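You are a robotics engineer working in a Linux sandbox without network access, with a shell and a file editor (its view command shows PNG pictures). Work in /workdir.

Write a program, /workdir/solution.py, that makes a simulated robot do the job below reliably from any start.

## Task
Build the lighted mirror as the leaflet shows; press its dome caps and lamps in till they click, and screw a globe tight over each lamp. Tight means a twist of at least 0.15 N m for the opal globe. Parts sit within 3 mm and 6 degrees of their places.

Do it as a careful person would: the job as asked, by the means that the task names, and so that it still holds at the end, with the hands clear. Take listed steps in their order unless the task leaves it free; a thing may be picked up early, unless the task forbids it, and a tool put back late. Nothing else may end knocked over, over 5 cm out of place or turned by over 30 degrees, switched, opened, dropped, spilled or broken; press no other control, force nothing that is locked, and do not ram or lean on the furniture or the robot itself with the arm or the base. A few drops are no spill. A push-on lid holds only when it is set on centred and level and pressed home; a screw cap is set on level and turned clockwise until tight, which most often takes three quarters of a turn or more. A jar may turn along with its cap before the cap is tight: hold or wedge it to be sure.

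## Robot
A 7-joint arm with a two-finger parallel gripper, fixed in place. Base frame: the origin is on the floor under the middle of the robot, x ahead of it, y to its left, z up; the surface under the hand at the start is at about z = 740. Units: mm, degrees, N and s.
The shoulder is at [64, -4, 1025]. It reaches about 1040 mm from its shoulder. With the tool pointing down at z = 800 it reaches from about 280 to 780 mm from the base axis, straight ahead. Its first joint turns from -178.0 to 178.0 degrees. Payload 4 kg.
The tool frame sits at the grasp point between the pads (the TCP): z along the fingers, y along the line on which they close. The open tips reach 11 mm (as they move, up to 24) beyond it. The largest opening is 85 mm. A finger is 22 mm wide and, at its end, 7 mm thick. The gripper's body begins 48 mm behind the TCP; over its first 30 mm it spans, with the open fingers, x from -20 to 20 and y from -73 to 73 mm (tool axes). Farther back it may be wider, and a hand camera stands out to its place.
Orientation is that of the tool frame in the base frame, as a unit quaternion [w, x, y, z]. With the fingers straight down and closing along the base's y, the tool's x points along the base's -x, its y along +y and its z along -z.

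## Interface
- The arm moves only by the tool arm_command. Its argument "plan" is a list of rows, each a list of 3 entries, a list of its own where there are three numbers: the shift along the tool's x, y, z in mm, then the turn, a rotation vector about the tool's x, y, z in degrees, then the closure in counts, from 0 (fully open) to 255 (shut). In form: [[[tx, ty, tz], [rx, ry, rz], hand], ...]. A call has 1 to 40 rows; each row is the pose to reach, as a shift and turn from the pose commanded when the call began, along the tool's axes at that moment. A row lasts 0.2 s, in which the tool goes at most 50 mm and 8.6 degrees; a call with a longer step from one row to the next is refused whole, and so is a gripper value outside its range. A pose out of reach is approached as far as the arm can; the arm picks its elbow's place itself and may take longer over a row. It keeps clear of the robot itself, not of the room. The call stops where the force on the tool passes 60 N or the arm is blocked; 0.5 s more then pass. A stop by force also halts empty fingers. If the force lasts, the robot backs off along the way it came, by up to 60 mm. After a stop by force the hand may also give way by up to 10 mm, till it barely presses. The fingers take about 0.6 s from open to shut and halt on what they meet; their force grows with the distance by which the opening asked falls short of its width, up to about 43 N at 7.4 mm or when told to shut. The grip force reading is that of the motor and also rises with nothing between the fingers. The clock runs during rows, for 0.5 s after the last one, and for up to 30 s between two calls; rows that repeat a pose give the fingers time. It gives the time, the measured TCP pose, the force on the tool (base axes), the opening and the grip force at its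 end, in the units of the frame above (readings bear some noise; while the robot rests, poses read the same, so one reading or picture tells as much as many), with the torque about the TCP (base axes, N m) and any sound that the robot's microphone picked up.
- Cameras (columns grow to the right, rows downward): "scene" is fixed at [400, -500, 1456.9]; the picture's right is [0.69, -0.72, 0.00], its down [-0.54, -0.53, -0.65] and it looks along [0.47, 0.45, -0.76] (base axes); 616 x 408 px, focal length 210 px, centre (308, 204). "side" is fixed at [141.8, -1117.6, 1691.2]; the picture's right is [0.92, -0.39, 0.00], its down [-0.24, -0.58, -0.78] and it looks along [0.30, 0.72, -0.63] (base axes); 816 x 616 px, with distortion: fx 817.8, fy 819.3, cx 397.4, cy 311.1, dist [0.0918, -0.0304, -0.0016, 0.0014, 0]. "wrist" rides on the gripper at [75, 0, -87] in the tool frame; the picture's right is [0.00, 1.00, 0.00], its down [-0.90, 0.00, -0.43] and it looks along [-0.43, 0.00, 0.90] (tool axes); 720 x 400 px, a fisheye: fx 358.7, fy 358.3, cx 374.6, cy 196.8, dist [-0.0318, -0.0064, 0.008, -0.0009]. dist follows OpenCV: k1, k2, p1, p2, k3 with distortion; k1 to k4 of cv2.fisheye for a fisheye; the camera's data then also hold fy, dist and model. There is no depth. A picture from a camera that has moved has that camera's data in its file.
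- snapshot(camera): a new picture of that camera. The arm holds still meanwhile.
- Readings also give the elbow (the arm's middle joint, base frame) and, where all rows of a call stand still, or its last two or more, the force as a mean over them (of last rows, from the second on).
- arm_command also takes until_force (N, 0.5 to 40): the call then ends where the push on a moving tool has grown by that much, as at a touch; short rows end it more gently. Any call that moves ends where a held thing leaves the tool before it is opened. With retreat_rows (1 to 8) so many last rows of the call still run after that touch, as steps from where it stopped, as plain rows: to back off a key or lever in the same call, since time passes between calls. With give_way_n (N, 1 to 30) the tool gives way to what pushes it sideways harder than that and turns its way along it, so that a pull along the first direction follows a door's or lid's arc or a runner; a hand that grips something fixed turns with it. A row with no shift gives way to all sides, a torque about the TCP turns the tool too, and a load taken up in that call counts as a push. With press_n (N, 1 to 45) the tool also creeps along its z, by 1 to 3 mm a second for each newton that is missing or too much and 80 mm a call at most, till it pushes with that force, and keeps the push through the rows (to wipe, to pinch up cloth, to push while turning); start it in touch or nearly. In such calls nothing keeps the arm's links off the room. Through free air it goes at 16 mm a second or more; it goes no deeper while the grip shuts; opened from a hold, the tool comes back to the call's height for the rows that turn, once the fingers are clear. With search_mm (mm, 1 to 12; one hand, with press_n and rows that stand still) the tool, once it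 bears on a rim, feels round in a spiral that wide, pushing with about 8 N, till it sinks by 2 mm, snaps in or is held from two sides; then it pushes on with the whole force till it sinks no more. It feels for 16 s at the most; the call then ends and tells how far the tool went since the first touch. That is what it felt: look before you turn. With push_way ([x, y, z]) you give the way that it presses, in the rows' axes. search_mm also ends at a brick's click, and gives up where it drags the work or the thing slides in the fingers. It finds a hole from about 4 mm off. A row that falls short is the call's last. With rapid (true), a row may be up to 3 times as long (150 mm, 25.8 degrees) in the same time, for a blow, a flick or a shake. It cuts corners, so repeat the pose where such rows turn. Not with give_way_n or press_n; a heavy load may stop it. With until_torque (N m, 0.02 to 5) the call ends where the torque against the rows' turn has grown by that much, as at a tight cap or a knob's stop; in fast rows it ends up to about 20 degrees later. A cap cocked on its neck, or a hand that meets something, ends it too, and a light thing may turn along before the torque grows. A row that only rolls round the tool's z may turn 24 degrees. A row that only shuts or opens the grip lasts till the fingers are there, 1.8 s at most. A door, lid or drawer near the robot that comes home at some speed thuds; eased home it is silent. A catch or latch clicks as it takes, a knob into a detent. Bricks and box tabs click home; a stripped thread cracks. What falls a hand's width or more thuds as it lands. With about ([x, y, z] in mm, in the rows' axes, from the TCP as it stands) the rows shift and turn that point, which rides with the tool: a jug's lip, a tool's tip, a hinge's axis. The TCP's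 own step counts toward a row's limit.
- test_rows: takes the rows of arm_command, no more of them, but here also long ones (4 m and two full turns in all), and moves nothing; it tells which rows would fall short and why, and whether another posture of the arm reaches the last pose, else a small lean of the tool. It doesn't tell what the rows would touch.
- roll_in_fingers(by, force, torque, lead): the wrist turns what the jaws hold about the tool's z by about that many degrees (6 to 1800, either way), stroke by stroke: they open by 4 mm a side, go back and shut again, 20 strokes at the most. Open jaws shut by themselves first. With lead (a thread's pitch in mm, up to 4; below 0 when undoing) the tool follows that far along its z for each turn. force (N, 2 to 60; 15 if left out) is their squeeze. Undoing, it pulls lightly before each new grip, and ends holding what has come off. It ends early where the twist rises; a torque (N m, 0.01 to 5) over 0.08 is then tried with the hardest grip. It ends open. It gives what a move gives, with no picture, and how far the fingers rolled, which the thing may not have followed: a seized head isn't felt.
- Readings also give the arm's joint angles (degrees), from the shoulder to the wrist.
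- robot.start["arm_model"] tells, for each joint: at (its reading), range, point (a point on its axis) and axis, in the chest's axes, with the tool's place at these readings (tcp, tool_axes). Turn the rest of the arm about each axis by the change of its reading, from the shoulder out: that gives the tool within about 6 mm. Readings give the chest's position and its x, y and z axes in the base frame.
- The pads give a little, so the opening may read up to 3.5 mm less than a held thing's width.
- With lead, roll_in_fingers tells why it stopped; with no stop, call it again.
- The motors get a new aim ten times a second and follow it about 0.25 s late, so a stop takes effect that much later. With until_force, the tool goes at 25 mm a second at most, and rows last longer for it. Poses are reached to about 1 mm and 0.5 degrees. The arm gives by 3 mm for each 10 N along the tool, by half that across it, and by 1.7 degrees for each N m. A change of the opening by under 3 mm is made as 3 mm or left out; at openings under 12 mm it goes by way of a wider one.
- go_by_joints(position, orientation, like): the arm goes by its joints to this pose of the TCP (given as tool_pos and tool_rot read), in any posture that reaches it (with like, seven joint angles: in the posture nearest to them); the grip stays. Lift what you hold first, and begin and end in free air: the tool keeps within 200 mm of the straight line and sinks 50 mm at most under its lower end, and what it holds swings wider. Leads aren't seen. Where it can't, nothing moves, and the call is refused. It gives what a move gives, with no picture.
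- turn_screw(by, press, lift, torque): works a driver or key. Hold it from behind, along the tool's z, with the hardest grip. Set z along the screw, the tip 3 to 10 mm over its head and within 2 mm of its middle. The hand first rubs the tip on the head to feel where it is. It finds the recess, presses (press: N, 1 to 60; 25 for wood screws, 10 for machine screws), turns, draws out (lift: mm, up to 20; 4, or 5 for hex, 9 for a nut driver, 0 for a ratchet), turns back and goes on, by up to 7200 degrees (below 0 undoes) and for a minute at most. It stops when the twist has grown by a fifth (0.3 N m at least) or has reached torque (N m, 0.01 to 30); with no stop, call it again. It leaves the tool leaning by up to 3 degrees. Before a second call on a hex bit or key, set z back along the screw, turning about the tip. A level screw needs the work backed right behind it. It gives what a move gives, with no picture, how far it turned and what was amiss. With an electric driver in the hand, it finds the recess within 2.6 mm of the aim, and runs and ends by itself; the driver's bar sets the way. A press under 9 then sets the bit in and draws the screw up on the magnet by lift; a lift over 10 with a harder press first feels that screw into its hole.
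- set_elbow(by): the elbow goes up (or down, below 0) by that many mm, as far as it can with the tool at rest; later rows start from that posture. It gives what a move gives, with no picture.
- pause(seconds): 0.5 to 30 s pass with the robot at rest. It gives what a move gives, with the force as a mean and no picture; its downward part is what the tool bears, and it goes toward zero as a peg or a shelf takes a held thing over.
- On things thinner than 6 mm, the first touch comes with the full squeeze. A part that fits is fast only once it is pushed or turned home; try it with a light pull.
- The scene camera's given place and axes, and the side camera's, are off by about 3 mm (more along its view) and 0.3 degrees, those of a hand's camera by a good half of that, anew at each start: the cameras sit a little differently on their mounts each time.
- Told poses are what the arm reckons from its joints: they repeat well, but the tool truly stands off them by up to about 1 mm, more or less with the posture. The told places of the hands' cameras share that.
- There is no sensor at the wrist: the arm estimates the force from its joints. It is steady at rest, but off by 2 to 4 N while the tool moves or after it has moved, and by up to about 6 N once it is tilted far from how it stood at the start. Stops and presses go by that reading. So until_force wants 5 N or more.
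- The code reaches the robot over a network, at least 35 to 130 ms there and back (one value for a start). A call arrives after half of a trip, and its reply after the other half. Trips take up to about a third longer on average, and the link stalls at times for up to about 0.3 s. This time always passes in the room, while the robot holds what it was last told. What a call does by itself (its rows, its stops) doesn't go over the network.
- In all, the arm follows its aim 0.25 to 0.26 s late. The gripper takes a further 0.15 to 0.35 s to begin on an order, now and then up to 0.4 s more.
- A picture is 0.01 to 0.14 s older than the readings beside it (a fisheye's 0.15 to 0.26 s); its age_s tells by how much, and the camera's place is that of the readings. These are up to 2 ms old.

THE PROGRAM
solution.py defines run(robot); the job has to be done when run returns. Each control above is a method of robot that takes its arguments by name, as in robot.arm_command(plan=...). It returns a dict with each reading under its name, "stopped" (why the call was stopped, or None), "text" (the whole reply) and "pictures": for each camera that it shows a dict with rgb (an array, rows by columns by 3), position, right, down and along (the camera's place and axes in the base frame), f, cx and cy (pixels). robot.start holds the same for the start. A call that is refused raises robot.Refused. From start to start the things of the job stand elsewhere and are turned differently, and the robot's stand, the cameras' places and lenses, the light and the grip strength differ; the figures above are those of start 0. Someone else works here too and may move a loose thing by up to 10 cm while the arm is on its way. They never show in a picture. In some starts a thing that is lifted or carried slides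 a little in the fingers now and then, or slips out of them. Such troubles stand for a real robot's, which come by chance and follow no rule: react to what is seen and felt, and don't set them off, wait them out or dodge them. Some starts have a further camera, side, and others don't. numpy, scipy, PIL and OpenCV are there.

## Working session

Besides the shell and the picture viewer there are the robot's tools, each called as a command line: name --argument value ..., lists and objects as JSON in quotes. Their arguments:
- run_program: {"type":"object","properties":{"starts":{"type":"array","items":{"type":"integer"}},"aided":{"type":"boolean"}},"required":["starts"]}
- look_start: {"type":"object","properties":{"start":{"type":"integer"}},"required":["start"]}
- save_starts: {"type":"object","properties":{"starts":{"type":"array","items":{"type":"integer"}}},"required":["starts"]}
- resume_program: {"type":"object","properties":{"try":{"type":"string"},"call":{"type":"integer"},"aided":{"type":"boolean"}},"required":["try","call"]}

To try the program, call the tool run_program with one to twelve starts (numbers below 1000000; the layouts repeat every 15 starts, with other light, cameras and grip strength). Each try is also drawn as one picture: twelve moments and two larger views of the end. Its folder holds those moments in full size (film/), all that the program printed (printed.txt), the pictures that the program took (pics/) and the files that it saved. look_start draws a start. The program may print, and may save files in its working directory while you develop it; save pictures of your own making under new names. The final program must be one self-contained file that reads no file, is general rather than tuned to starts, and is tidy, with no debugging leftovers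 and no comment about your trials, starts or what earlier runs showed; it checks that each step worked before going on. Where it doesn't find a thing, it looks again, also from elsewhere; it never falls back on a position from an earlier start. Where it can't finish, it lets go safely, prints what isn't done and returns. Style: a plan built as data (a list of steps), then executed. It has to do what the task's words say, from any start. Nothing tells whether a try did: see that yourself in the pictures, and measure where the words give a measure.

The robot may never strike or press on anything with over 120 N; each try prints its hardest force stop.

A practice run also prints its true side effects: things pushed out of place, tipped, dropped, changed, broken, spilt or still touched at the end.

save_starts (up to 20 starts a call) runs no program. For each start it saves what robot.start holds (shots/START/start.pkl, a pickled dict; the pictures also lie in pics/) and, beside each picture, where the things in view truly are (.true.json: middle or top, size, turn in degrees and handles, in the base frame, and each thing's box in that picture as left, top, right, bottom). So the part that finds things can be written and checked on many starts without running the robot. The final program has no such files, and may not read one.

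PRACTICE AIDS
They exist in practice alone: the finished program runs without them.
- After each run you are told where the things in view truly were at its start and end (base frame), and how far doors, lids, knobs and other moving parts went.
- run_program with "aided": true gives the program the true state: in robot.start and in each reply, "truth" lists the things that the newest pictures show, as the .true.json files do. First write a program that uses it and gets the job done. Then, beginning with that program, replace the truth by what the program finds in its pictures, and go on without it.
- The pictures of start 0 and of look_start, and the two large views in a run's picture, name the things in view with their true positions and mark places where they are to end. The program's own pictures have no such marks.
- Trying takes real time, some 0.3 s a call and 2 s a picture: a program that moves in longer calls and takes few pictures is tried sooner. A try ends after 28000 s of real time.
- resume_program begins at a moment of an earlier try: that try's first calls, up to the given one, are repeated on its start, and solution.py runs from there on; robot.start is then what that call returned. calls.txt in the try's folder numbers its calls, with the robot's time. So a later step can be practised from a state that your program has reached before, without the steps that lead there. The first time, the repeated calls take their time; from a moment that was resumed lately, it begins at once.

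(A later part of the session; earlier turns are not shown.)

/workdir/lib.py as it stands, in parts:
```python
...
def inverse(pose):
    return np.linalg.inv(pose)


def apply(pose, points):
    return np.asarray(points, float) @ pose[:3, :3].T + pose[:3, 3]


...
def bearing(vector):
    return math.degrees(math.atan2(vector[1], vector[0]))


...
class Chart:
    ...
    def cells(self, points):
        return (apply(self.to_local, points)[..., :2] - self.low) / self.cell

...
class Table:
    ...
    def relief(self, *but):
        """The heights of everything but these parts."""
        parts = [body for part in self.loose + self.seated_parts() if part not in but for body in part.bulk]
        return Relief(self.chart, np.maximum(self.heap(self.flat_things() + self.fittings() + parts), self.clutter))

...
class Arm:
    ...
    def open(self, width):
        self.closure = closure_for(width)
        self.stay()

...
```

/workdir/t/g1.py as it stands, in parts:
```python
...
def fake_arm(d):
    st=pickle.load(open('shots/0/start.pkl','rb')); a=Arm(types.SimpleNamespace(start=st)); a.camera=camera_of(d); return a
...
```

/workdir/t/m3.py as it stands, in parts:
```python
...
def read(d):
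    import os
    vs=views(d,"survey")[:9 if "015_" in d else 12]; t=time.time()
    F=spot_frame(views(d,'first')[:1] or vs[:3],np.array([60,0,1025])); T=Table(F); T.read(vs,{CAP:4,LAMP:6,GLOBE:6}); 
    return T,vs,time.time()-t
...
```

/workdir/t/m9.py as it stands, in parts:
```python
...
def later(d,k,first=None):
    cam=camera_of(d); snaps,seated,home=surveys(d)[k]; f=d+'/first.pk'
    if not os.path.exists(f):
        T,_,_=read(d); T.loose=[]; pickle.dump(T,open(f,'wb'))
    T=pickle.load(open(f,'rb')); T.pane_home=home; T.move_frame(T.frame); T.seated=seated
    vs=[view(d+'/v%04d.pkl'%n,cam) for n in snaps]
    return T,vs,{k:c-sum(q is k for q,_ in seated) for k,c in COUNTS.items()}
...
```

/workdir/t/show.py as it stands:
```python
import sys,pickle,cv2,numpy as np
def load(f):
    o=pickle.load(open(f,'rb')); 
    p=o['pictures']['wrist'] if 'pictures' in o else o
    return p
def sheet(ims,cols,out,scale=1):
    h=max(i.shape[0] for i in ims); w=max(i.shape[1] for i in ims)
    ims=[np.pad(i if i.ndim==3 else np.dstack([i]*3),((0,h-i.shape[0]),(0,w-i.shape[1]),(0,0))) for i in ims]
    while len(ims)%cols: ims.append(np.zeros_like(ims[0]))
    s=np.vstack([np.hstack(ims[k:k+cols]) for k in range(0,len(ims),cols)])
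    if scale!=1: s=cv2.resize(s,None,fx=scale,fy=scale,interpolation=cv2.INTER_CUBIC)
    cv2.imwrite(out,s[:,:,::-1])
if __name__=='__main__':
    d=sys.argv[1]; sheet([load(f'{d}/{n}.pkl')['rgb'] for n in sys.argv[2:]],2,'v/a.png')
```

run_program --starts '[201,205,208,209,213,210,211,212,214]' --aided true

```text
start 201: the program ran to its end; ended at 1308 s after 712 calls; force stops 0; side effects: none; picture: runs/025_start201/film.png
truly, at the start (base frame, mm): mirror frame middle [595.0, -60.0, 757.0], turned -92.0 degrees; mirror pane middle [595.0, -320.0, 767.0], turned -90.0 degrees; dome cap middle [438.0, -353.0, 747.0], turned 148.0 degrees; dome cap middle [612.0, -423.0, 755.0], turned -104.0 degrees; dome cap middle [547.0, -490.0, 747.0], turned 116.0 degrees; dome cap middle [711.0, -494.0, 747.0], turned 74.0 degrees; capsule lamp middle [442.0, 284.0, 747.0], turned -5.0 degrees; capsule lamp middle [538.0, 115.0, 751.0], turned -90.0 degrees; capsule lamp middle [537.0, 389.0, 747.0], turned 7.0 degrees; capsule lamp middle [463.0, 155.0, 747.0], turned -50.0 degrees; capsule lamp middle [692.0, 373.0, 747.0], turned -133.0 degrees; capsule lamp middle [501.0, 302.0, 755.0], turned 5.0 degrees; opal globe middle [605.0, 314.0, 771.0], turned -90.0 degrees; opal globe middle [605.0, 240.0, 771.0], turned -90.0 degrees; opal globe middle [375.0, 79.0, 763.0], turned 59.0 degrees; opal globe middle [595.0, 432.0, 763.0], turned 101.0 degrees
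truly, at the end (base frame, mm): mirror frame middle [596.0, -59.0, 757.0], turned -92.0 degrees; mirror pane middle [595.0, -59.0, 773.0], turned -92.0 degrees; dome cap middle [678.0, -2.0, 773.0], turned 146.0 degrees; dome cap middle [674.0, -122.0, 773.0], turned -16.0 degrees; dome cap middle [518.0, 3.0, 773.0], turned -110.0 degrees; dome cap middle [514.0, -117.0, 773.0], turned 162.0 degrees; capsule lamp middle [593.0, -173.0, 782.0], turned 89.0 degrees; capsule lamp middle [599.0, 54.0, 782.0], turned 89.0 degrees; capsule lamp middle [675.0, -176.0, 782.0], turned 90.0 degrees; capsule lamp middle [681.0, 52.0, 782.0], turned -92.0 degrees; capsule lamp middle [511.0, -171.0, 782.0], turned 88.0 degrees; capsule lamp middle [517.0, 57.0, 782.0], turned 89.0 degrees; opal globe middle [681.0, 52.0, 789.0], turned -90.0 degrees; opal globe middle [675.0, -176.0, 789.0], turned -27.0 degrees; opal globe middle [511.0, -171.0, 789.0], turned -86.0 degrees; opal globe middle [599.0, 54.0, 789.0], turned -138.0 degrees
The mirror is built.

start 205: the program ran to its end; ended at 1640 s after 933 calls; force stops 0; side effects: none; picture: runs/025_start205/film.png
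truly, at the start (base frame, mm): mirror frame middle [600.0, -5.0, 757.0], turned -90.0 degrees; mirror pane middle [595.0, -270.0, 767.0], turned -90.0 degrees; dome cap middle [806.0, -308.0, 747.0], turned -100.0 degrees; dome cap middle [450.0, -472.0, 747.0], turned 51.0 degrees; dome cap middle [426.0, -142.0, 747.0], turned -32.0 degrees; dome cap middle [458.0, -423.0, 747.0], turned -159.0 degrees; capsule lamp middle [553.0, 279.0, 755.0], turned -22.0 degrees; capsule lamp middle [588.0, 267.0, 755.0], turned -93.0 degrees; capsule lamp middle [445.0, 395.0, 747.0], turned 45.0 degrees; capsule lamp middle [457.0, 369.0, 747.0], turned -22.0 degrees; capsule lamp middle [458.0, 58.0, 747.0], turned 83.0 degrees; capsule lamp middle [463.0, 289.0, 747.0], turned 97.0 degrees; opal globe middle [605.0, 364.0, 771.0], turned -90.0 degrees; opal globe middle [605.0, 290.0, 771.0], turned -90.0 degrees; opal globe middle [870.0, 221.0, 763.0], turned 142.0 degrees; opal globe middle [837.0, 362.0, 763.0], turned -116.0 degrees
truly, at the end (base frame, mm): mirror frame middle [600.0, -4.0, 757.0], turned -90.0 degrees; mirror pane middle [599.0, -4.0, 773.0], turned -90.0 degrees; dome cap middle [520.0, -64.0, 773.0], turned -145.0 degrees; dome cap middle [680.0, 56.0, 773.0], turned 66.0 degrees; dome cap middle [520.0, 56.0, 773.0], turned 58.0 degrees; dome cap middle [680.0, -64.0, 773.0], turned -157.0 degrees; capsule lamp middle [600.0, 110.0, 782.0], turned 91.0 degrees; capsule lamp middle [600.0, -118.0, 782.0], turned 91.0 degrees; capsule lamp middle [518.0, 110.0, 782.0], turned 90.0 degrees; capsule lamp middle [682.0, 110.0, 782.0], turned 90.0 degrees; capsule lamp middle [518.0, -118.0, 782.0], turned 90.0 degrees; capsule lamp middle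 [682.0, -118.0, 782.0], turned 90.0 degrees; opal globe middle [682.0, -118.0, 789.0], turned 20.0 degrees; opal globe middle [682.0, 110.0, 789.0], turned 3.0 degrees; opal globe middle [518.0, 110.0, 789.0], turned 87.0 degrees; opal globe middle [518.0, -118.0, 789.0], turned -95.0 degrees
Trouble: what the hand held has slipped out.
Trouble: the capsule lamp is not where it was.
The mirror is built.

start 208: the program ran to its end; ended at 1739 s after 1005 calls; force stops 0; side effects: none; picture: runs/025_start208/film.png
truly, at the start (base frame, mm): mirror frame middle [564.0, -111.0, 757.0], turned -91.0 degrees; mirror pane middle [601.0, -381.0, 767.0], turned -90.0 degrees; dome cap middle [372.0, -413.0, 747.0], turned 22.0 degrees; dome cap middle [633.0, -501.0, 755.0], turned -6.0 degrees; dome cap middle [494.0, -485.0, 755.0], turned 56.0 degrees; dome cap middle [458.0, -411.0, 747.0], turned 0.0 degrees; capsule lamp middle [836.0, 169.0, 747.0], turned -24.0 degrees; capsule lamp middle [676.0, 288.0, 755.0], turned -137.0 degrees; capsule lamp middle [765.0, 293.0, 747.0], turned -153.0 degrees; capsule lamp middle [458.0, 175.0, 747.0], turned -95.0 degrees; capsule lamp middle [673.0, 46.0, 747.0], turned 98.0 degrees; capsule lamp middle [496.0, 173.0, 755.0], turned 16.0 degrees; opal globe middle [605.0, 264.0, 771.0], turned -90.0 degrees; opal globe middle [605.0, 190.0, 771.0], turned -90.0 degrees; opal globe middle [682.0, 141.0, 771.0], turned -81.0 degrees; opal globe middle [585.0, 355.0, 763.0], turned -78.0 degrees
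truly, at the end (base frame, mm): mirror frame middle [562.0, -111.0, 757.0], turned -92.0 degrees; mirror pane middle [562.0, -112.0, 773.0], turned -92.0 degrees; dome cap middle [643.0, -54.0, 773.0], turned 110.0 degrees; dome cap middle [480.0, -169.0, 773.0], turned 80.0 degrees; dome cap middle [483.0, -49.0, 773.0], turned 164.0 degrees; dome cap middle [640.0, -174.0, 773.0], turned -92.0 degrees; capsule lamp middle [558.0, -225.0, 782.0], turned -91.0 degrees; capsule lamp middle [647.0, 0.0, 782.0], turned -91.0 degrees; capsule lamp middle [640.0, -228.0, 782.0], turned 86.0 degrees; capsule lamp middle [565.0, 3.0, 782.0], turned 88.0 degrees; capsule lamp middle [476.0, -223.0, 782.0], turned -92.0 degrees; capsule lamp middle [483.0, 5.0, 782.0], turned -92.0 degrees; opal globe middle [558.0, -225.0, 789.0], turned 4.0 degrees; opal globe middle [640.0, -228.0, 789.0], turned -25.0 degrees; opal globe middle [476.0, -223.0, 789.0], turned 12.0 degrees; opal globe middle [565.0, 3.0, 789.0], turned 29.0 degrees
Trouble: something is in the way.
Trouble: what the hand held has slipped out.
Trouble: what the hand held has slipped out.
Trouble: the arm stopped in row 5: the held thing left the tool; the commanded pose is now the measured one.
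The mirror is built.

start 209: the program ran to its end; ended at 2247 s after 1293 calls; force stops 0; side effects: none; picture: runs/025_start209/film.png
truly, at the start (base frame, mm): mirror frame middle [597.0, -103.0, 757.0], turned -93.0 degrees; mirror pane middle [595.0, -370.0, 767.0], turned -90.0 degrees; dome cap middle [403.0, -548.0, 747.0], turned -164.0 degrees; dome cap middle [307.0, -416.0, 747.0], turned -89.0 degrees; dome cap middle [533.0, -507.0, 755.0], turned 15.0 degrees; dome cap middle [851.0, -434.0, 747.0], turned -13.0 degrees; capsule lamp middle [492.0, 323.0, 747.0], turned 100.0 degrees; capsule lamp middle [609.0, 367.0, 747.0], turned 47.0 degrees; capsule lamp middle [611.0, 318.0, 747.0], turned -163.0 degrees; capsule lamp middle [454.0, 335.0, 747.0], turned -166.0 degrees; capsule lamp middle [553.0, 345.0, 747.0], turned 119.0 degrees; capsule lamp middle [662.0, 244.0, 755.0], turned 33.0 degrees; opal globe middle [605.0, 264.0, 771.0], turned -90.0 degrees; opal globe middle [605.0, 190.0, 771.0], turned -90.0 degrees; opal globe middle [838.0, 98.0, 761.0], turned 26.0 degrees; opal globe middle [849.0, 165.0, 763.0], turned -30.0 degrees
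truly, at the end (base frame, mm): mirror frame middle [596.0, -102.0, 757.0], turned -93.0 degrees; mirror pane middle [597.0, -102.0, 773.0], turned -93.0 degrees; dome cap middle [673.0, -166.0, 773.0], turned -17.0 degrees; dome cap middle [679.0, -46.0, 773.0], turned -91.0 degrees; dome cap middle [520.0, -38.0, 773.0], turned 101.0 degrees; dome cap middle [513.0, -158.0, 773.0], turned -30.0 degrees; capsule lamp middle [508.0, -211.0, 782.0], turned -94.0 degrees; capsule lamp middle [590.0, -216.0, 782.0], turned 86.0 degrees; capsule lamp middle [520.0, 16.0, 782.0], turned 85.0 degrees; capsule lamp middle [684.0, 8.0, 782.0], turned -93.0 degrees; capsule lamp middle [672.0, -220.0, 782.0], turned 84.0 degrees; capsule lamp middle [602.0, 12.0, 782.0], turned -95.0 degrees; opal globe middle [590.0, -216.0, 789.0], turned 2.0 degrees; opal globe middle [672.0, -220.0, 789.0], turned -29.0 degrees; opal globe middle [838.0, 92.0, 761.0], turned -10.0 degrees; opal globe middle [602.0, 12.0, 789.0], turned -160.0 degrees
Trouble: the opal globe is not where it was.
Trouble: no room for the fingers round the opal globe.
Trouble: no room for the fingers round the opal globe.
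Trouble: no room for the fingers round the opal globe.
Trouble: no way to look at a part.
Trouble: no room for the fingers round the opal globe.
Trouble: no room for the fingers round the opal globe.
Trouble: no room for the fingers round the opal globe.
Trouble: no room for the fingers round the opal globe.
Trouble: no room for the fingers round the opal globe.
Trouble: no room for the fingers round the opal globe.
Trouble: no room for the fingers round the opal globe.
Not done: screw on globe 6.

start 213: the program ran to its end; ended at 1493 s after 824 calls; force stops 0; side effects: none; picture: runs/025_start213/film.png
truly, at the start (base frame, mm): mirror frame middle [649.0, -152.0, 757.0], turned -85.0 degrees; mirror pane middle [662.0, -422.0, 767.0], turned -92.0 degrees; dome cap middle [747.0, -525.0, 755.0], turned -27.0 degrees; dome cap middle [452.0, -560.0, 747.0], turned 123.0 degrees; dome cap middle [428.0, -295.0, 747.0], turned 71.0 degrees; dome cap middle [548.0, -607.0, 747.0], turned 96.0 degrees; capsule lamp middle [729.0, 188.0, 755.0], turned -88.0 degrees; capsule lamp middle [474.0, 219.0, 747.0], turned -115.0 degrees; capsule lamp middle [548.0, 290.0, 747.0], turned -61.0 degrees; capsule lamp middle [500.0, 109.0, 747.0], turned -141.0 degrees; capsule lamp middle [547.0, 175.0, 755.0], turned -79.0 degrees; capsule lamp middle [510.0, 220.0, 747.0], turned 106.0 degrees; opal globe middle [655.0, 214.0, 771.0], turned -90.0 degrees; opal globe middle [655.0, 140.0, 771.0], turned -90.0 degrees; opal globe middle [387.0, 81.0, 763.0], turned 45.0 degrees; opal globe middle [375.0, -10.0, 763.0], turned -92.0 degrees
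truly, at the end (base frame, mm): mirror frame middle [647.0, -151.0, 757.0], turned -85.0 degrees; mirror pane middle [648.0, -152.0, 773.0], turned -85.0 degrees; dome cap middle [573.0, -218.0, 773.0], turned 145.0 degrees; dome cap middle [732.0, -204.0, 773.0], turned 174.0 degrees; dome cap middle [722.0, -85.0, 773.0], turned -164.0 degrees; dome cap middle [562.0, -98.0, 773.0], turned -168.0 degrees; capsule lamp middle [575.0, -272.0, 782.0], turned -84.0 degrees; capsule lamp middle [739.0, -258.0, 782.0], turned 95.0 degrees; capsule lamp middle [719.0, -31.0, 782.0], turned -86.0 degrees; capsule lamp middle [657.0, -265.0, 782.0], turned 95.0 degrees; capsule lamp middle [556.0, -45.0, 782.0], turned 94.0 degrees; capsule lamp middle [637.0, -38.0, 782.0], turned -85.0 degrees; opal globe middle [719.0, -31.0, 789.0], turned -7.0 degrees; opal globe middle [739.0, -258.0, 789.0], turned 9.0 degrees; opal globe middle [637.0, -38.0, 789.0], turned -96.0 degrees; opal globe middle [575.0, -272.0, 789.0], turned 116.0 degrees
Trouble: the arm stopped in row 17: the held thing left the tool; the commanded pose is now the measured one.
The mirror is built.

start 210: the program ran to its end; ended at 1494 s after 822 calls; force stops 0; side effects: none; picture: runs/025_start210/film.png
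truly, at the start (base frame, mm): mirror frame middle [619.0, -105.0, 757.0], turned -90.0 degrees; mirror pane middle [595.0, -370.0, 767.0], turned -90.0 degrees; dome cap middle [685.0, -544.0, 747.0], turned -87.0 degrees; dome cap middle [765.0, -417.0, 747.0], turned 152.0 degrees; dome cap middle [421.0, -502.0, 747.0], turned -66.0 degrees; dome cap middle [819.0, -344.0, 747.0], turned -104.0 degrees; capsule lamp middle [766.0, 192.0, 747.0], turned 166.0 degrees; capsule lamp middle [622.0, 338.0, 747.0], turned 171.0 degrees; capsule lamp middle [692.0, 328.0, 747.0], turned -45.0 degrees; capsule lamp middle [451.0, -27.0, 747.0], turned 151.0 degrees; capsule lamp middle [757.0, 244.0, 747.0], turned -69.0 degrees; capsule lamp middle [497.0, 313.0, 755.0], turned -33.0 degrees; opal globe middle [613.0, 271.0, 771.0], turned -90.0 degrees; opal globe middle [613.0, 197.0, 771.0], turned -90.0 degrees; opal globe middle [437.0, 80.0, 763.0], turned 170.0 degrees; opal globe middle [583.0, 118.0, 771.0], turned -147.0 degrees
truly, at the end (base frame, mm): mirror frame middle [618.0, -105.0, 757.0], turned -90.0 degrees; mirror pane middle [617.0, -104.0, 773.0], turned -90.0 degrees; dome cap middle [538.0, -44.0, 773.0], turned -29.0 degrees; dome cap middle [698.0, -165.0, 773.0], turned 167.0 degrees; dome cap middle [698.0, -45.0, 773.0], turned -64.0 degrees; dome cap middle [538.0, -164.0, 773.0], turned -165.0 degrees; capsule lamp middle [617.0, -219.0, 782.0], turned 89.0 degrees; capsule lamp middle [618.0, 9.0, 782.0], turned -90.0 degrees; capsule lamp middle [699.0, -219.0, 782.0], turned 89.0 degrees; capsule lamp middle [700.0, 9.0, 782.0], turned -91.0 degrees; capsule lamp middle [536.0, 10.0, 782.0], turned 90.0 degrees; capsule lamp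 middle [535.0, -218.0, 782.0], turned 89.0 degrees; opal globe middle [618.0, 9.0, 789.0], turned 19.0 degrees; opal globe middle [617.0, -219.0, 789.0], turned -25.0 degrees; opal globe middle [535.0, -218.0, 789.0], turned -95.0 degrees; opal globe middle [700.0, 9.0, 789.0], turned -37.0 degrees
Trouble: the dome cap is not where it was.
The mirror is built.

start 211: the program ran to its end; ended at 1758 s after 1003 calls; force stops 0; side effects: none; picture: runs/025_start211/film.png
truly, at the start (base frame, mm): mirror frame middle [596.0, -106.0, 757.0], turned -90.0 degrees; mirror pane middle [595.0, -370.0, 767.0], turned -90.0 degrees; dome cap middle [586.0, -556.0, 747.0], turned -80.0 degrees; dome cap middle [473.0, -544.0, 747.0], turned -86.0 degrees; dome cap middle [387.0, -255.0, 747.0], turned 41.0 degrees; dome cap middle [802.0, -364.0, 747.0], turned -17.0 degrees; capsule lamp middle [680.0, 217.0, 755.0], turned -54.0 degrees; capsule lamp middle [736.0, 104.0, 747.0], turned -93.0 degrees; capsule lamp middle [492.0, 322.0, 747.0], turned -151.0 degrees; capsule lamp middle [471.0, 192.0, 747.0], turned 127.0 degrees; capsule lamp middle [622.0, 333.0, 747.0], turned -24.0 degrees; capsule lamp middle [476.0, 285.0, 751.0], turned -180.0 degrees; opal globe middle [605.0, 264.0, 771.0], turned -90.0 degrees; opal globe middle [605.0, 190.0, 771.0], turned -90.0 degrees; opal globe middle [693.0, 92.0, 771.0], turned 177.0 degrees; opal globe middle [697.0, 303.0, 771.0], turned -157.0 degrees
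truly, at the end (base frame, mm): mirror frame middle [596.0, -106.0, 757.0], turned -90.0 degrees; mirror pane middle [595.0, -107.0, 773.0], turned -90.0 degrees; dome cap middle [516.0, -46.0, 773.0], turned 117.0 degrees; dome cap middle [676.0, -166.0, 773.0], turned -92.0 degrees; dome cap middle [676.0, -46.0, 773.0], turned 128.0 degrees; dome cap middle [516.0, -166.0, 773.0], turned -76.0 degrees; capsule lamp middle [596.0, 8.0, 782.0], turned -91.0 degrees; capsule lamp middle [514.0, 8.0, 782.0], turned 88.0 degrees; capsule lamp middle [513.0, -220.0, 782.0], turned 90.0 degrees; capsule lamp middle [678.0, 8.0, 782.0], turned -91.0 degrees; capsule lamp middle [595.0, -220.0, 782.0], turned 90.0 degrees; capsule lamp middle [677.0, -220.0, 782.0], turned 89.0 degrees; opal globe middle [678.0, 8.0, 789.0], turned 19.0 degrees; opal globe middle [677.0, -220.0, 789.0], turned -25.0 degrees; opal globe middle [595.0, -220.0, 789.0], turned -119.0 degrees; opal globe middle [596.0, 8.0, 789.0], turned -91.0 degrees
Trouble: the arm stopped in row 6: the held thing left the tool; the commanded pose is now the measured one.
Trouble: the arm stopped in row 19: the held thing left the tool; the commanded pose is now the measured one.
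Trouble: the capsule lamp did not click.
Trouble: the capsule lamp is not where it was.
The mirror is built.

start 212: the program ran to its end; ended at 1556 s after 858 calls; force stops 0; side effects: none; picture: runs/025_start212/film.png
truly, at the start (base frame, mm): mirror frame middle [600.0, -5.0, 757.0], turned -90.0 degrees; mirror pane middle [595.0, -270.0, 767.0], turned -90.0 degrees; dome cap middle [619.0, -394.0, 755.0], turned 91.0 degrees; dome cap middle [419.0, -257.0, 747.0], turned 88.0 degrees; dome cap middle [601.0, -480.0, 747.0], turned -155.0 degrees; dome cap middle [409.0, -197.0, 747.0], turned -45.0 degrees; capsule lamp middle [429.0, 212.0, 747.0], turned 36.0 degrees; capsule lamp middle [519.0, 165.0, 751.0], turned -72.0 degrees; capsule lamp middle [472.0, 305.0, 747.0], turned 105.0 degrees; capsule lamp middle [628.0, 453.0, 747.0], turned 149.0 degrees; capsule lamp middle [439.0, 261.0, 747.0], turned -161.0 degrees; capsule lamp middle [671.0, 327.0, 755.0], turned -121.0 degrees; opal globe middle [605.0, 364.0, 771.0], turned -90.0 degrees; opal globe middle [605.0, 290.0, 771.0], turned -90.0 degrees; opal globe middle [532.0, 472.0, 763.0], turned 95.0 degrees; opal globe middle [356.0, 277.0, 763.0], turned 146.0 degrees
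truly, at the end (base frame, mm): mirror frame middle [597.0, -4.0, 757.0], turned -90.0 degrees; mirror pane middle [596.0, -3.0, 773.0], turned -90.0 degrees; dome cap middle [517.0, 57.0, 773.0], turned 57.0 degrees; dome cap middle [677.0, 56.0, 773.0], turned 88.0 degrees; dome cap middle [516.0, -63.0, 773.0], turned 40.0 degrees; dome cap middle [676.0, -64.0, 773.0], turned 75.0 degrees; capsule lamp middle [678.0, -118.0, 782.0], turned 89.0 degrees; capsule lamp middle [514.0, -117.0, 782.0], turned 90.0 degrees; capsule lamp middle [516.0, 111.0, 782.0], turned -90.0 degrees; capsule lamp middle [598.0, 110.0, 782.0], turned -93.0 degrees; capsule lamp middle [680.0, 110.0, 782.0], turned -91.0 degrees; capsule lamp middle [596.0, -118.0, 782.0], turned 87.0 degrees; opal globe middle [596.0, -118.0, 789.0], turned -19.0 degrees; opal globe middle [678.0, -118.0, 789.0], turned -12.0 degrees; opal globe middle [514.0, -117.0, 789.0], turned 40.0 degrees; opal globe middle [680.0, 110.0, 789.0], turned -89.0 degrees
Trouble: the arm stopped in row 7: the held thing left the tool; the commanded pose is now the measured one.
Trouble: what the hand held has slipped out.
The mirror is built.

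start 214: the program ran to its end; ended at 1788 s after 968 calls; force stops 0; side effects: none; picture: runs/025_start214/film.png
truly, at the start (base frame, mm): mirror frame middle [622.0, -196.0, 757.0], turned -91.0 degrees; mirror pane middle [595.0, -470.0, 767.0], turned -90.0 degrees; dome cap middle [410.0, -496.0, 747.0], turned 13.0 degrees; dome cap middle [823.0, -551.0, 747.0], turned -97.0 degrees; dome cap middle [452.0, -337.0, 747.0], turned -54.0 degrees; dome cap middle [706.0, -651.0, 747.0], turned 74.0 degrees; capsule lamp middle [542.0, 4.0, 755.0], turned 1.0 degrees; capsule lamp middle [735.0, 65.0, 747.0], turned 176.0 degrees; capsule lamp middle [777.0, 27.0, 747.0], turned 163.0 degrees; capsule lamp middle [464.0, 6.0, 747.0], turned -139.0 degrees; capsule lamp middle [613.0, -8.0, 755.0], turned -5.0 degrees; capsule lamp middle [734.0, 111.0, 747.0], turned 151.0 degrees; opal globe middle [605.0, 164.0, 771.0], turned -90.0 degrees; opal globe middle [605.0, 90.0, 771.0], turned -90.0 degrees; opal globe middle [796.0, 199.0, 763.0], turned 132.0 degrees; opal globe middle [368.0, 209.0, 763.0], turned 131.0 degrees
truly, at the end (base frame, mm): mirror frame middle [620.0, -196.0, 757.0], turned -92.0 degrees; mirror pane middle [620.0, -195.0, 773.0], turned -92.0 degrees; dome cap middle [701.0, -138.0, 773.0], turned -65.0 degrees; dome cap middle [538.0, -253.0, 773.0], turned -22.0 degrees; dome cap middle [698.0, -258.0, 773.0], turned 117.0 degrees; dome cap middle [542.0, -133.0, 773.0], turned -78.0 degrees; capsule lamp middle [541.0, -79.0, 782.0], turned -93.0 degrees; capsule lamp middle [705.0, -84.0, 782.0], turned -93.0 degrees; capsule lamp middle [535.0, -307.0, 782.0], turned 90.0 degrees; capsule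 lamp middle [623.0, -82.0, 782.0], turned -91.0 degrees; capsule lamp middle [699.0, -312.0, 782.0], turned 88.0 degrees; capsule lamp middle [617.0, -309.0, 782.0], turned 85.0 degrees; opal globe middle [705.0, -84.0, 789.0], turned -24.0 degrees; opal globe middle [623.0, -82.0, 789.0], turned 20.0 degrees; opal globe middle [699.0, -312.0, 789.0], turned 92.0 degrees; opal globe middle [617.0, -309.0, 789.0], turned -149.0 degrees
Trouble: the arm stopped in row 5: the held thing left the tool; the commanded pose is now the measured one.
Trouble: the arm stopped in row 5: the held thing left the tool; the commanded pose is now the measured one.
Trouble: the arm stopped in row 17: the held thing left the tool; the commanded pose is now the measured one.
The mirror is built.
```

```bash
cd /workdir; cp final_024.py solution.py; f=runs/025_start209/log.txt; n=$(grep -n "=== STEP" $f | tail -1 | cut -d: -f1); tail -n +$n $f | grep -E "^(=|!!!)" | cut -c1-230 | head -50
```

```text
=== STEP screw_on opal globe call 733
= inspected opal globe [230.3 213.6  22.2] tilt 63.1 like 0.99 dTRUE [0.2 1.1 1.2] tilt 67 yaw 26.0
= grasp inf False
= rake 10.90 at [217.8 224.8  62.6] head -42 pitch 59 [ 0. 25.  0.]
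= lowered 2.0 [0.3 0.3]
!!! TROUBLE the opal globe is not where it was
= frame fit 0.79 [-0.02  1.06  1.37] [0.39 0.13 0.25] dTRUE [  2.    3.  -15.6] tilt 0 yaw -93.0
= table [598. -99. 740.] [('dome cap', 0, 0), ('capsule lamp', 0, 0), ('opal globe', 1, 1)] [] mount [ 75.35  -0.04 -88.2 ] weak []
= inspected opal globe [230.9 204.   24.5] tilt 0.0 like 0.80 dTRUE [0.5 1.7 3.5] tilt 66 yaw -10.0
= grasp inf False
!!! TROUBLE no room for the fingers round the opal globe
= frame fit 0.54 [0.27 2.7  3.07] [-0.37 -0.1   0.37] dTRUE [  2.4   4.6 -13.9] tilt 0 yaw -93.0
= table [598.4 -97.4 740. ] [('dome cap', 0, 0), ('capsule lamp', 0, 0), ('opal globe', 1, 1)] [] mount [ 75.35  -0.04 -88.2 ] weak []
= inspected opal globe [230.8 200.8  22.6] tilt 61.6 like 0.92 dTRUE [0.2 0.6 1.6] tilt 66 yaw -10.0
= grasp inf False
!!! TROUBLE no room for the fingers round the opal globe
= frame fit 0.64 [-0.53  0.5   0.46] [ 0.06 -0.32  0.18] dTRUE [  1.5   2.4 -16.5] tilt 0 yaw -93.0
= table [597.5 -99.6 740. ] [('dome cap', 0, 0), ('capsule lamp', 0, 0), ('opal globe', 1, 1)] [] mount [ 75.35  -0.04 -88.2 ] weak []
= inspected opal globe [230.4 204.6  23. ] tilt 60.4 like 0.81 dTRUE [-0.3  1.4  2. ] tilt 66 yaw -10.0
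= grasp inf False
!!! TROUBLE no room for the fingers round the opal globe
= frame fit 0.68 [-0.39 -0.53 -3.33] [-0.51  0.04  0.21] dTRUE [  1.6   1.4 -20.3] tilt 0 yaw -93.0
= table [ 597.6 -100.6  740. ] [('dome cap', 0, 0), ('capsule lamp', 0, 0), ('opal globe', 1, 1)] [] mount [ 75.35  -0.04 -88.2 ] weak []
!!! TROUBLE no way to look at a part
= frame fit 0.79 [-0.17  1.24  1.27] [0.3  0.37 0.36] dTRUE [  1.9   3.1 -15.7] tilt 0 yaw -93.0
= table [597.9 -98.9 740. ] [('dome cap', 0, 0), ('capsule lamp', 0, 0), ('opal globe', 1, 1)] [] mount [ 75.35  -0.04 -88.2 ] weak []
= inspected opal globe [230.8 203.1  23.1] tilt 60.0 like 0.89 dTRUE [-0.2  1.3  2.1] tilt 66 yaw -10.0
= grasp inf False
!!! TROUBLE no room for the fingers round the opal globe
= frame fit 0.67 [-0.56  2.78  2.08] [-0.38  0.26  0.2 ] dTRUE [  1.6   4.7 -14.9] tilt 0 yaw -93.0
= table [597.6 -97.3 740. ] [('dome cap', 0, 0), ('capsule lamp', 0, 0), ('opal globe', 1, 1)] [] mount [ 75.35  -0.04 -88.2 ] weak []
= inspected opal globe [231.6 200.7  22.1] tilt 63.6 like 0.87 dTRUE [ 0.8 -0.1  1.1] tilt 66 yaw -10.0
= grasp inf False
!!! TROUBLE no room for the fingers round the opal globe
= frame fit 0.57 [-0.04  0.89  0.83] [ 0.11 -0.25  0.28] dTRUE [  2.    2.8 -16.2] tilt 0 yaw -93.0
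= table [598.  -99.2 740. ] [('dome cap', 0, 0), ('capsule lamp', 0, 0), ('opal globe', 1, 1)] [] mount [ 75.35  -0.04 -88.2 ] weak []
= inspected opal globe [230.9 204.1  25.1] tilt 57.2 like 0.74 dTRUE [0.3 1.7 4.1] tilt 66 yaw -10.0
= grasp inf False
!!! TROUBLE no room for the fingers round the opal globe
= frame fit 0.65 [ 0.12 -0.61 -1.76] [-0.19 -0.28  0.49] dTRUE [  2.1   1.3 -18.8] tilt 0 yaw -93.0
= table [ 598.1 -100.7  740. ] [('dome cap', 0, 0), ('capsule lamp', 0, 0), ('opal globe', 1, 1)] [] mount [ 75.35  -0.04 -88.2 ] weak []
= inspected opal globe [231.6 204.5  24.5] tilt 0.0 like 0.79 dTRUE [0.4 1.4 3.5] tilt 66 yaw -10.0
= grasp inf False
!!! TROUBLE no room for the fingers round the opal globe
= frame fit 0.79 [-0.01  1.18  1.59] [0.4  0.26 0.25] dTRUE [  2.    3.1 -15.4] tilt 0 yaw -93.0
= table [598.  -98.9 740. ] [('dome cap', 0, 0), ('capsule lamp', 0, 0), ('opal globe', 1, 1)] [] mount [ 75.35  -0.04 -88.2 ] weak []
= inspected opal globe [229.  205.1  31.3] tilt 0.0 like 0.98 dTRUE [-1.4  3.  10.3] tilt 66 yaw -10.0
= grasp inf False
!!! TROUBLE no room for the fingers round the opal globe
= frame fit 0.50 [-0.03  2.91  1.48] [-0.21 -0.23  0.26] dTRUE [  2.1   4.8 -15.5] tilt 0 yaw -93.0
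```

```bash
cd /workdir; for s in 205 208 211 212 213 214; do echo "## $s"; grep -E "^(= grasp|= held|!!! TROUBLE|= present|= rest)" runs/025_start$s/log.txt | grep -B3 -E "slipped|left the" | cut -c1-170 | grep -v "^--"; done
```

```text
## 205
= held hold [ 3.78  0.   18.98] alpha 0.0 skew 0.0 roll 15.0
= present (80, 60) at [76.1 60.  53.9] head 0 pitch 0
= grasp 0.63 at [-144.  -417.2   26.4] head 0 pitch 0 open 33 hold [ 1.5   0.   19.44] alpha 0.0 skew 0.0 roll 0.0 True
!!! TROUBLE what the hand held has slipped out
## 208
= held hold [ 1.58  0.   19.3 ] alpha 0.0 skew 0.0 roll 0.0
= present (80, -60) at [ 80.1 -58.5  53. ] head -90 pitch 0
= grasp 0.67 at [ -54.6 -377.    34.4] head -162 pitch 0 open 33 hold [ 1.5   0.   19.44] alpha 0.0 skew 0.0 roll -15.0 True
!!! TROUBLE what the hand held has slipped out
= held hold [-1.93  0.   24.62] alpha -38.6 skew 0.0 roll 21.7
= present (82, 114) at [75.6 98.5 61.3] head -111 pitch -38
= grasp 12.61 at [261.5 291.5  24.9] head 137 pitch -44 open 51 hold [ 7.38 -1.14 17.32] alpha -139.6 skew -69.9 roll 30.1 False
!!! TROUBLE what the hand held has slipped out
= grasp 12.17 at [105.4 165.   26. ] head 77 pitch 14 open 50 hold [-7.5  -0.89 16.93] alpha -82.5 skew -69.8 roll -12.1 False
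= held hold [-8.24 -1.09 17.44] alpha -82.5 skew -69.8 roll 50.2
= rest 3.61 at [-152.2 -248.    26.7] head -58 pitch 15
!!! TROUBLE the arm stopped in row 5: the held thing left the tool; the commanded pose is now the measured one
## 211
!!! TROUBLE the arm stopped in row 6: the held thing left the tool; the commanded pose is now the measured one
= grasp 3.80 at [ 193.5 -258.6   24.2] head 0 pitch 52 open 33 hold [-6.4   0.   19.94] alpha 52.5 skew 0.0 roll 0.0 False
= held hold [-6.48  0.   20.42] alpha 52.5 skew 0.0 roll 0.0
= rest 3.13 at [-157.4 -231.2   24.6] head -120 pitch 52
!!! TROUBLE the arm stopped in row 19: the held thing left the tool; the commanded pose is now the measured one
## 212
= present (80, -60) at [ 78.1 -60.   53.6] head 0 pitch 0
= grasp 0.93 at [  23.2 -389.7   34.4] head 0 pitch 0 open 33 hold [ 1.5   0.   19.44] alpha 0.0 skew 0.0 roll 0.0 True
= held hold [ 1.32  0.   19.6 ] alpha 0.0 skew 0.0 roll 0.0
!!! TROUBLE the arm stopped in row 7: the held thing left the tool; the commanded pose is now the measured one
= grasp 0.63 at [  -2.6 -291.9   34.4] head 0 pitch 0 open 33 hold [ 1.5   0.   19.44] alpha 0.0 skew 0.0 roll 0.0 True
!!! TROUBLE what the hand held has slipped out
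## 213
= grasp 12.06 at [107.4 332.5  32. ] head 113 pitch 0 open 50 hold [ 1.5   0.72 16.75] alpha -91.5 skew 70.0 roll -1.5 False
= held hold [ 1.22  0.98 16.5 ] alpha -91.5 skew 70.0 roll -58.1
= rest 4.13 at [-235.8 -160.1   23.6] head -4 pitch 0
!!! TROUBLE the arm stopped in row 17: the held thing left the tool; the commanded pose is now the measured one
## 214
= grasp 0.69 at [-207.1 -303.4   26.4] head -43 pitch 0 open 33 hold [ 1.5   0.   19.44] alpha -0.0 skew 0.0 roll 45.0 True
!!! TROUBLE the arm stopped in row 5: the held thing left the tool; the commanded pose is now the measured one
= grasp 0.69 at [-167.3 -144.    26.4] head -134 pitch 0 open 33 hold [ 1.5   0.   19.44] alpha -0.0 skew 0.0 roll -45.0 True
!!! TROUBLE the arm stopped in row 5: the held thing left the tool; the commanded pose is now the measured one
= grasp 4.68 at [-12.  187.   38.9] head -3 pitch -7 open 32 hold [ 1.84 -0.   23.36] alpha -99.3 skew 0.0 roll 1.3 False
= held hold [ 1.52 -0.   23.07] alpha -99.3 skew 0.0 roll 0.6
= rest 3.11 at [-228.9 -157.8   30.1] head 31 pitch -9
!!! TROUBLE the arm stopped in row 17: the held thing left the tool; the commanded pose is now the measured one
```

```bash
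cd /workdir; cat t/m9.py t/data.py t/g1.py; f=runs/025_start209/log.txt; n=$(grep -n "=== STEP" $f | tail -1 | cut -d: -f1); tail -n +$n $f | grep -v "survey" | cut -c1-210 | head -24; grep -n "= table" $f | cut -c1-100
```

```text
# re-read later surveys of a run with the seated parts of that moment
from t.m3 import *
import re,os
K={k.name:k for k in(CAP,LAMP,GLOBE)}
def surveys(d):
    out=[]; seated={}; kind=at=None; snaps=[]
    for l in open(d+'/log.txt'):
        if l.startswith('=== STEP'):
            if at: seated[(kind,at)]=flat_pose(*at,SEAT_HEIGHT,90)
            kind=K.get(' '.join(l.split()[3:5])); at=None
        elif l.startswith('= present'): at=tuple(int(x) for x in re.findall(r'-?\d+',l)[:2])
        elif 'snap survey' in l: snaps.append(int(l.split()[0][1:]))
        elif l.startswith('= table'):
            out.append((snaps[-12:],dict(seated),kind is not None))
    return out
def later(d,k,first=None):
    cam=camera_of(d); snaps,seated,home=surveys(d)[k]; f=d+'/first.pk'
    if not os.path.exists(f):
        T,_,_=read(d); T.loose=[]; pickle.dump(T,open(f,'wb'))
    T=pickle.load(open(f,'rb')); T.pane_home=home; T.move_frame(T.frame); T.seated=seated
    vs=[view(d+'/v%04d.pkl'%n,cam) for n in snaps]
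    return T,vs,{k:c-sum(q is k for q,_ in seated) for k,c in COUNTS.items()}
CASES={'021_start37':[(LAMP,619,-32,773)],'021_start40':[(LAMP,569,40,773),(LAMP,560,12,791)],'021_start33':[(LAMP,648,-96,773)],
 '021_start30':[(GLOBE,614,-142,790)],'021_start35':[(GLOBE,475,-487,790)],'021_start41':[(GLOBE,580,39,790)],'021_start43':[(GLOBE,542,-150,788)]}
if __name__=='__main__':
    for r in sys.argv[2:] or CASES:
        for k in eval(sys.argv[1]):
            T,vs,w=later('runs/'+r,k); kind=CASES[r][0][0]; w={q:n*(q is kind) for q,n in w.items()}; t=time.time(); T.read(vs,w); I=inverse(T.frame)
            print(r,k,'%.0fs'%(time.time()-t),[(apply(I,p.centre).round().tolist(),round(p.likeness,2),round(p.tilt),min(round(norm(p.centre-c[1:])) for c in CASES[r])) for p in T.loose],flush=True)
import sys,glob,pickle,cv2,numpy as np
sys.path.insert(0,'/workdir'); sys.path.insert(0,'/workdir/t')
from lib import *
from show import sheet
np.set_printoptions(precision=2,suppress=True,linewidth=200)
def tool_of(st):
    w,x,y,z=st['tool_rot']; p=shift(*st['tool_pos']); p[:3,:3]=Rotation.from_quat([x,y,z,w]).as_matrix(); return p
def view(f,cam=None):
    o=pickle.load(open(f,'rb')); T=tool_of(o['state'])
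    v=View(cam or Camera(o['picture'],T),cv2.imread(f[:-3]+'png')[:,:,::-1],T,o['state']['width']); v.tag=o['tag']; v.truth=o['truth']; v.name=f; v.state=o['state']; return v
def camera_of(d):
    import os
    if os.path.exists(d+'/cam.pk'):
        cam=Camera.__new__(Camera); vars(cam).update(pickle.load(open(d+'/cam.pk','rb'))); return cam
    c=d+'/camera.pkl'
    if os.path.exists(c): return pickle.load(open(c,'rb'))
    fs=sorted(glob.glob(d+'/v*.pkl'))[:9]; cam=view(fs[0]).camera; vs=[view(f,cam) for f in fs]
    calibrate(vs); cam.wood=wood_colour(vs); pickle.dump(cam,open(c,'wb')); return cam
def views(d,tag=None):
    cam=camera_of(d)
    return [view(f,cam) for f in sorted(glob.glob(d+'/v*.pkl')) if tag is None or pickle.load(open(f,'rb'))['tag'].startswith(tag)]
def crop(v,pt,r=40,s=4,img=None):
    c=np.round(v.project(pt)).astype(int); im=np.pad(v.rgb if img is None else img,((200,200),(200,200),(0,0)))
    c=np.clip(c,-100,[800,500])
    return cv2.resize(im[c[1]+200-r:c[1]+200+r,c[0]+200-r:c[0]+200+r],None,fx=s,fy=s,interpolation=cv2.INTER_CUBIC)

def overlay(v,pts,s=2,col=(0,255,0),im=None):
    if im is None: im=cv2.resize(v.rgb,None,fx=s,fy=s,interpolation=cv2.INTER_CUBIC)
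    for p in pts: cv2.circle(im,tuple(np.round(((p+.5)*s-.5)*16).astype(int)),12,col,-1,cv2.LINE_AA,4)
    return im
def true_frame(v):
    fr=[t for t in v.truth if 'frame' in t['name']][0]; return flat_pose(fr['centre'][0],fr['centre'][1],740,fr['yaw']+90)
from t.m3 import *
import types,os
def fake_arm(d):
    st=pickle.load(open('shots/0/start.pkl','rb')); a=Arm(types.SimpleNamespace(start=st)); a.camera=camera_of(d); return a
def describe(g,T):
    if g.tool is None: return 'NONE'
    p=math.degrees(math.asin(g.tool[2,0])); h=wrap(bearing(g.tool[:3,1])+90-bearing(T.frame[:3,0]))
    return 'c %.2f head %d pitch %d open %.0f sq %d alpha %d rdy %d in-tool %s'%(g.cost,h,p,g.opening,g.hold.square,g.hold.pitch,g.hold.ready,apply(g.hold.pose,(0,0,g.hold.kind.middle)).round(1))
def table(d):
    f=d+'/table.pk'; K={k.name:k for k in(CAP,LAMP,GLOBE)}
    if not os.path.exists(f):
        T,vs,t=read(d); L=[(p.kind.name,p.pose,p.likeness) for p in T.loose]; T.loose=[]; pickle.dump((T,L),open(f,'wb'))
    T,L=pickle.load(open(f,'rb')); T.loose=[Part(K[n],p,l) for n,p,l in L]; T.pane_home=True; T.move_frame(T.frame)
    for p in T.loose: p.pose=T.grounded(p)
    return T
if __name__=='__main__':
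  for d in sys.argv[2:]:
    print(d); d='runs/'+d; T=table(d); a=fake_arm(d); P=Planner(a,T); I=inverse(T.frame)
    for p in list(T.loose):
        if p.kind.name.split()[1][0] not in sys.argv[1]: continue
        T.seated={(LAMP,at):flat_pose(*at,SEAT_HEIGHT,90) for at in SOCKETS} if p.kind is GLOBE else {}
        t=time.time(); r=T.relief(p); g=P.grasp(p,r); t1=time.time()-t; s=''
        if g.tool is not None and not g.hold.ready:
            a.aim=g.tool; t=time.time(); s=P.resting_place(g.hold,True,p.centre); s='| rest %.2f %s %.1fs'%(s.cost,apply(I,s.tool[:3,3]).round(),time.time()-t)
        print(p.kind.name[-5:],apply(I,p.centre).round(),'t%d'%p.tilt,describe(g,T),'%.1fs'%t1,s,flush=True)
=== STEP screw_on opal globe call 733
#735 arm_ 14  t 1364.8 r2189 [766.6, 182.4, 827.5] F [1.2, -0.8, 0.8] Tz 0.18 w 85.1 j [23, 51, 13, 77, -13, 23, 0]
#736 snap part globe 835 101 764
#738 arm_ 9  t 1367.5 r2194 [750.6, 101.0, 811.3] F [1.3, -0.6, 3.4] Tz 0.21 w 85.1 j [51, 66, 53, 85, -22, 19, -45]
#739 snap part globe 835 101 764
= inspected opal globe [230.3 213.6  22.2] tilt 63.1 like 0.99 dTRUE [0.2 1.1 1.2] tilt 67 yaw 26.0
= grasp inf False
= rake 10.90 at [217.8 224.8  62.6] head -42 pitch 59 [ 0. 25.  0.]
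#740 set_ 0 {'by': 300} t 1375.2 r2206 [750.2, 101.9, 810.4] F [2.1, -1.1, 2.3] Tz 0.08 w 85.1 j [35, 56, 20, 84, 54, 26, -106] out of reach, approached as far as the arm can: row 1
#742 arm_ 10  t 1377.8 r2208 [825.9, 111.3, 832.7] F [0.9, -1.9, 3.5] Tz 0.44 w 0.0 j [37, 71, 24, 56, 50, 49, -109]
#743 arm_ 14 {'until_force': 5} t 1380.9 r2212 [826.6, 111.3, 804.6] F [0.9, -0.3, 6.0] Tz 0.14 w 0.0 j [37, 74, 24, 56, 50, 48, -111] stopped in row 12: TOUCH
= lowered 2.0 [0.3 0.3]
#744 arm_ 11 {'until_force': 20} t 1383.7 r2215 [826.6, 136.4, 803.9] F [1.0, -1.9, 3.4] Tz 0.38 w 0.0 j [38, 75, 24, 51, 48, 52, -110]
#745 arm_ 5  t 1385.2 r2217 [826.3, 136.2, 843.9] F [0.5, -1.7, 2.5] Tz 0.29 w 0.0 j [38, 71, 23, 52, 48, 53, -107]
#747 arm_ 12  t 1388.4 r2221 [767.9, 196.7, 824.8] F [1.6, -1.4, 1.0] Tz 0.19 w 85.1 j [8, 54, -19, 75, 41, 28, -39]
#748 snap part globe 838 116 762
#750 arm_ 7  t 1390.5 r2225 [757.4, 13.2, 874.3] F [0.5, -1.4, 1.7] Tz 0.23 w 85.1 j [-6, 42, -5, 98, 48, -7, -38]
#751 snap part globe 838 116 762
#753 arm_ 7  t 1397.2 r2238 [785.2, 199.6, 837.6] F [1.4, -0.6, 2.1] Tz 0.14 w 85.1 j [13, 62, -9, 44, 12, 59, -13]
#754 snap part globe 838 116 762
!!! TROUBLE the opal globe is not where it was
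#755 arm_ 1  t 1410.3 r2262 [785.2, 199.4, 837.8] F [1.4, -0.6, 1.9] Tz 0.15 w 85.1 j [13, 62, -10, 44, 12, 59, -13]
#756 arm_ 6  t 1412.0 r2264 [785.9, 199.7, 888.3] F [1.7, -0.1, 0.3] Tz -0.08 w 85.1 j [13, 60, -10, 40, 12, 66, -12]
#758 arm_ 14  t 1415.5 r2267 [406.4, 418.4, 1021.1] F [2.0, -1.0, 0.9] Tz 0.03 w 85.1 j [37, 32, -24, 71, 13, 75, -9]
36:= table [ 598.6 -100.8  740. ] [('dome cap', 4, 4), ('capsule lamp', 6, 6), ('opal globe', 6, 6)]
991:= table [598. -99. 740.] [('dome cap', 0, 0), ('capsule lamp', 0, 0), ('opal globe', 1, 1)] [] m
1031:= table [598.4 -97.4 740. ] [('dome cap', 0, 0), ('capsule lamp', 0, 0), ('opal globe', 1, 1)] 
1072:= table [597.5 -99.6 740. ] [('dome cap', 0, 0), ('capsule lamp', 0, 0), ('opal globe', 1, 1)] 
1112:= table [ 597.6 -100.6  740. ] [('dome cap', 0, 0), ('capsule lamp', 0, 0), ('opal globe', 1, 1
1141:= table [597.9 -98.9 740. ] [('dome cap', 0, 0), ('capsule lamp', 0, 0), ('opal globe', 1, 1)] 
1181:= table [597.6 -97.3 740. ] [('dome cap', 0, 0), ('capsule lamp', 0, 0), ('opal globe', 1, 1)] 
1221:= table [598.  -99.2 740. ] [('dome cap', 0, 0), ('capsule lamp', 0, 0), ('opal globe', 1, 1)] 
1260:= table [ 598.1 -100.7  740. ] [('dome cap', 0, 0), ('capsule lamp', 0, 0), ('opal globe', 1, 1
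1297:= table [598.  -98.9 740. ] [('dome cap', 0, 0), ('capsule lamp', 0, 0), ('opal globe', 1, 1)] 
1337:= table [598.1 -97.2 740. ] [('dome cap', 0, 0), ('capsule lamp', 0, 0), ('opal globe', 1, 1)] 
1379:= table [ 597.9 -100.3  740. ] [('dome cap', 0, 0), ('capsule lamp', 0, 0), ('opal globe', 1, 1
```

```bash
cd /workdir; cat t/m3.py | head -30; cat > t/g7.py <<'P'
from t.m9 import *
from t.g1 import fake_arm,describe
d='runs/025_start209'
T,vs,w=later(d,2); T.read(vs,w); I=inverse(T.frame); p=T.loose[0]
print('globe',apply(I,p.centre),p.tilt,p.likeness,'leaflet',(I@T.leaflet)[:3,3],bearing((I@T.leaflet)[:3,0]),'globe in leaflet',apply(inverse(T.leaflet),p.centre))
a=fake_arm(d); print(a.shoulder)
r=T.relief(p); c=T.chart.cells(p.centre).round().astype(int)
h=r.heights[c[0]-60:c[0]+60,c[1]-60:c[1]+60]-740
im=cv2.applyColorMap(np.clip(h*4,0,255).astype(np.uint8),cv2.COLORMAP_JET); im=cv2.resize(im,None,fx=5,fy=5,interpolation=0); cv2.circle(im,(302,302),54,(255,255,255),1); im=im[::-1,::-1]
A=cv2.imread(d+'/v0739.png'); B=cv2.imread(d+'/v0736.png')
cv2.imwrite('v/a.png',np.hstack([np.vstack([im,np.zeros((200,600,3),np.uint8)]),np.vstack([A,B])]))
L=[(p.kind.name,p.pose,p.likeness) for p in T.loose]; T.loose=[]; T.seated={(k.name,at):v for (k,at),v in T.seated.items()}; pickle.dump((T,L),open('t/case209.pk','wb'))
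P
timeout 300 python3 -m t.g7
```

```text
from t.data import *
import time
def chart_image(T,views):
    ch=T.chart; P=ch.ground+UP*(T.floor()+5)[...,None]; acc=0;W=1e-9
    for v in views:
        px=v.project(P); d=v.eye-P; w=np.maximum(d[...,2]/np.linalg.norm(d,axis=2),0)**20*sample(v.clear,px)
        acc=acc+sample(v.rgb,px)*w[...,None]; W=W+w
    im=np.clip(acc/W[...,None]*1.3,0,255).astype(np.uint8); h=T.relief().heights-ch.level
    im=cv2.resize(im,None,fx=2,fy=2,interpolation=cv2.INTER_CUBIC); H=cv2.resize(h,None,fx=2,fy=2,interpolation=cv2.INTER_NEAREST)
    e=(cv2.dilate(H,np.ones((2,2)))-cv2.erode(H,np.ones((2,2))))>5; im[e]=(255,0,0)
    im=np.ascontiguousarray(im[::-1,::-1])
    for p in T.loose:
        c=ch.cells(p.centre)*2; cv2.putText(im,'%s %.2f t%d'%(p.kind.name.split()[1][0],p.likeness,p.tilt),(int(im.shape[1]-c[1])+10,int(im.shape[0]-c[0])),0,.45,(0,255,0))
    return im
def read(d):
    import os
    vs=views(d,"survey")[:9 if "015_" in d else 12]; t=time.time()
    F=spot_frame(views(d,'first')[:1] or vs[:3],np.array([60,0,1025])); T=Table(F); T.read(vs,{CAP:4,LAMP:6,GLOBE:6}); 
    return T,vs,time.time()-t
if __name__=='__main__':
    ims=[]
    for d in sys.argv[1:]:
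        T,vs,t=read('runs/'+d); print(d,'%.1f s'%t,[sum(p.kind is k for p in T.loose) for k in(CAP,LAMP,GLOBE)]); I=inverse(T.frame)
        for n in('pane','board','rack','leaflet'):
            p=getattr(T,n); print('  ',n,None if p is None else ((I@p)[:3,3].round(1),turn_of(I@p).round(1)),end='')
        print(); truth=[t for v in vs for t in v.truth or []]
        if truth:
          for p in T.loose:
            t=min(truth,key=lambda t:norm(t['centre']-p.centre)); 
            print('  ',p.kind.name[-5:],apply(I,p.centre).round(),'%.2f tilt %d'%(p.likeness,p.tilt),(p.centre-t['centre']).round(1) if norm(p.centre-t['centre'])<15 else '',t['tilt'], round(wrap(bearing(-p.pose[:3,2])-t['yaw'])) if p.kind is LAMP else '')
globe [233.43 203.89  27.45] 105.81927522757053 0.9888766949565896 leaflet [169.38 -24.96   0.  ] 3.6616422199783805 globe in leaflet [ 78.54 224.29  27.45]
[  59.8    0.  1024.8]
```

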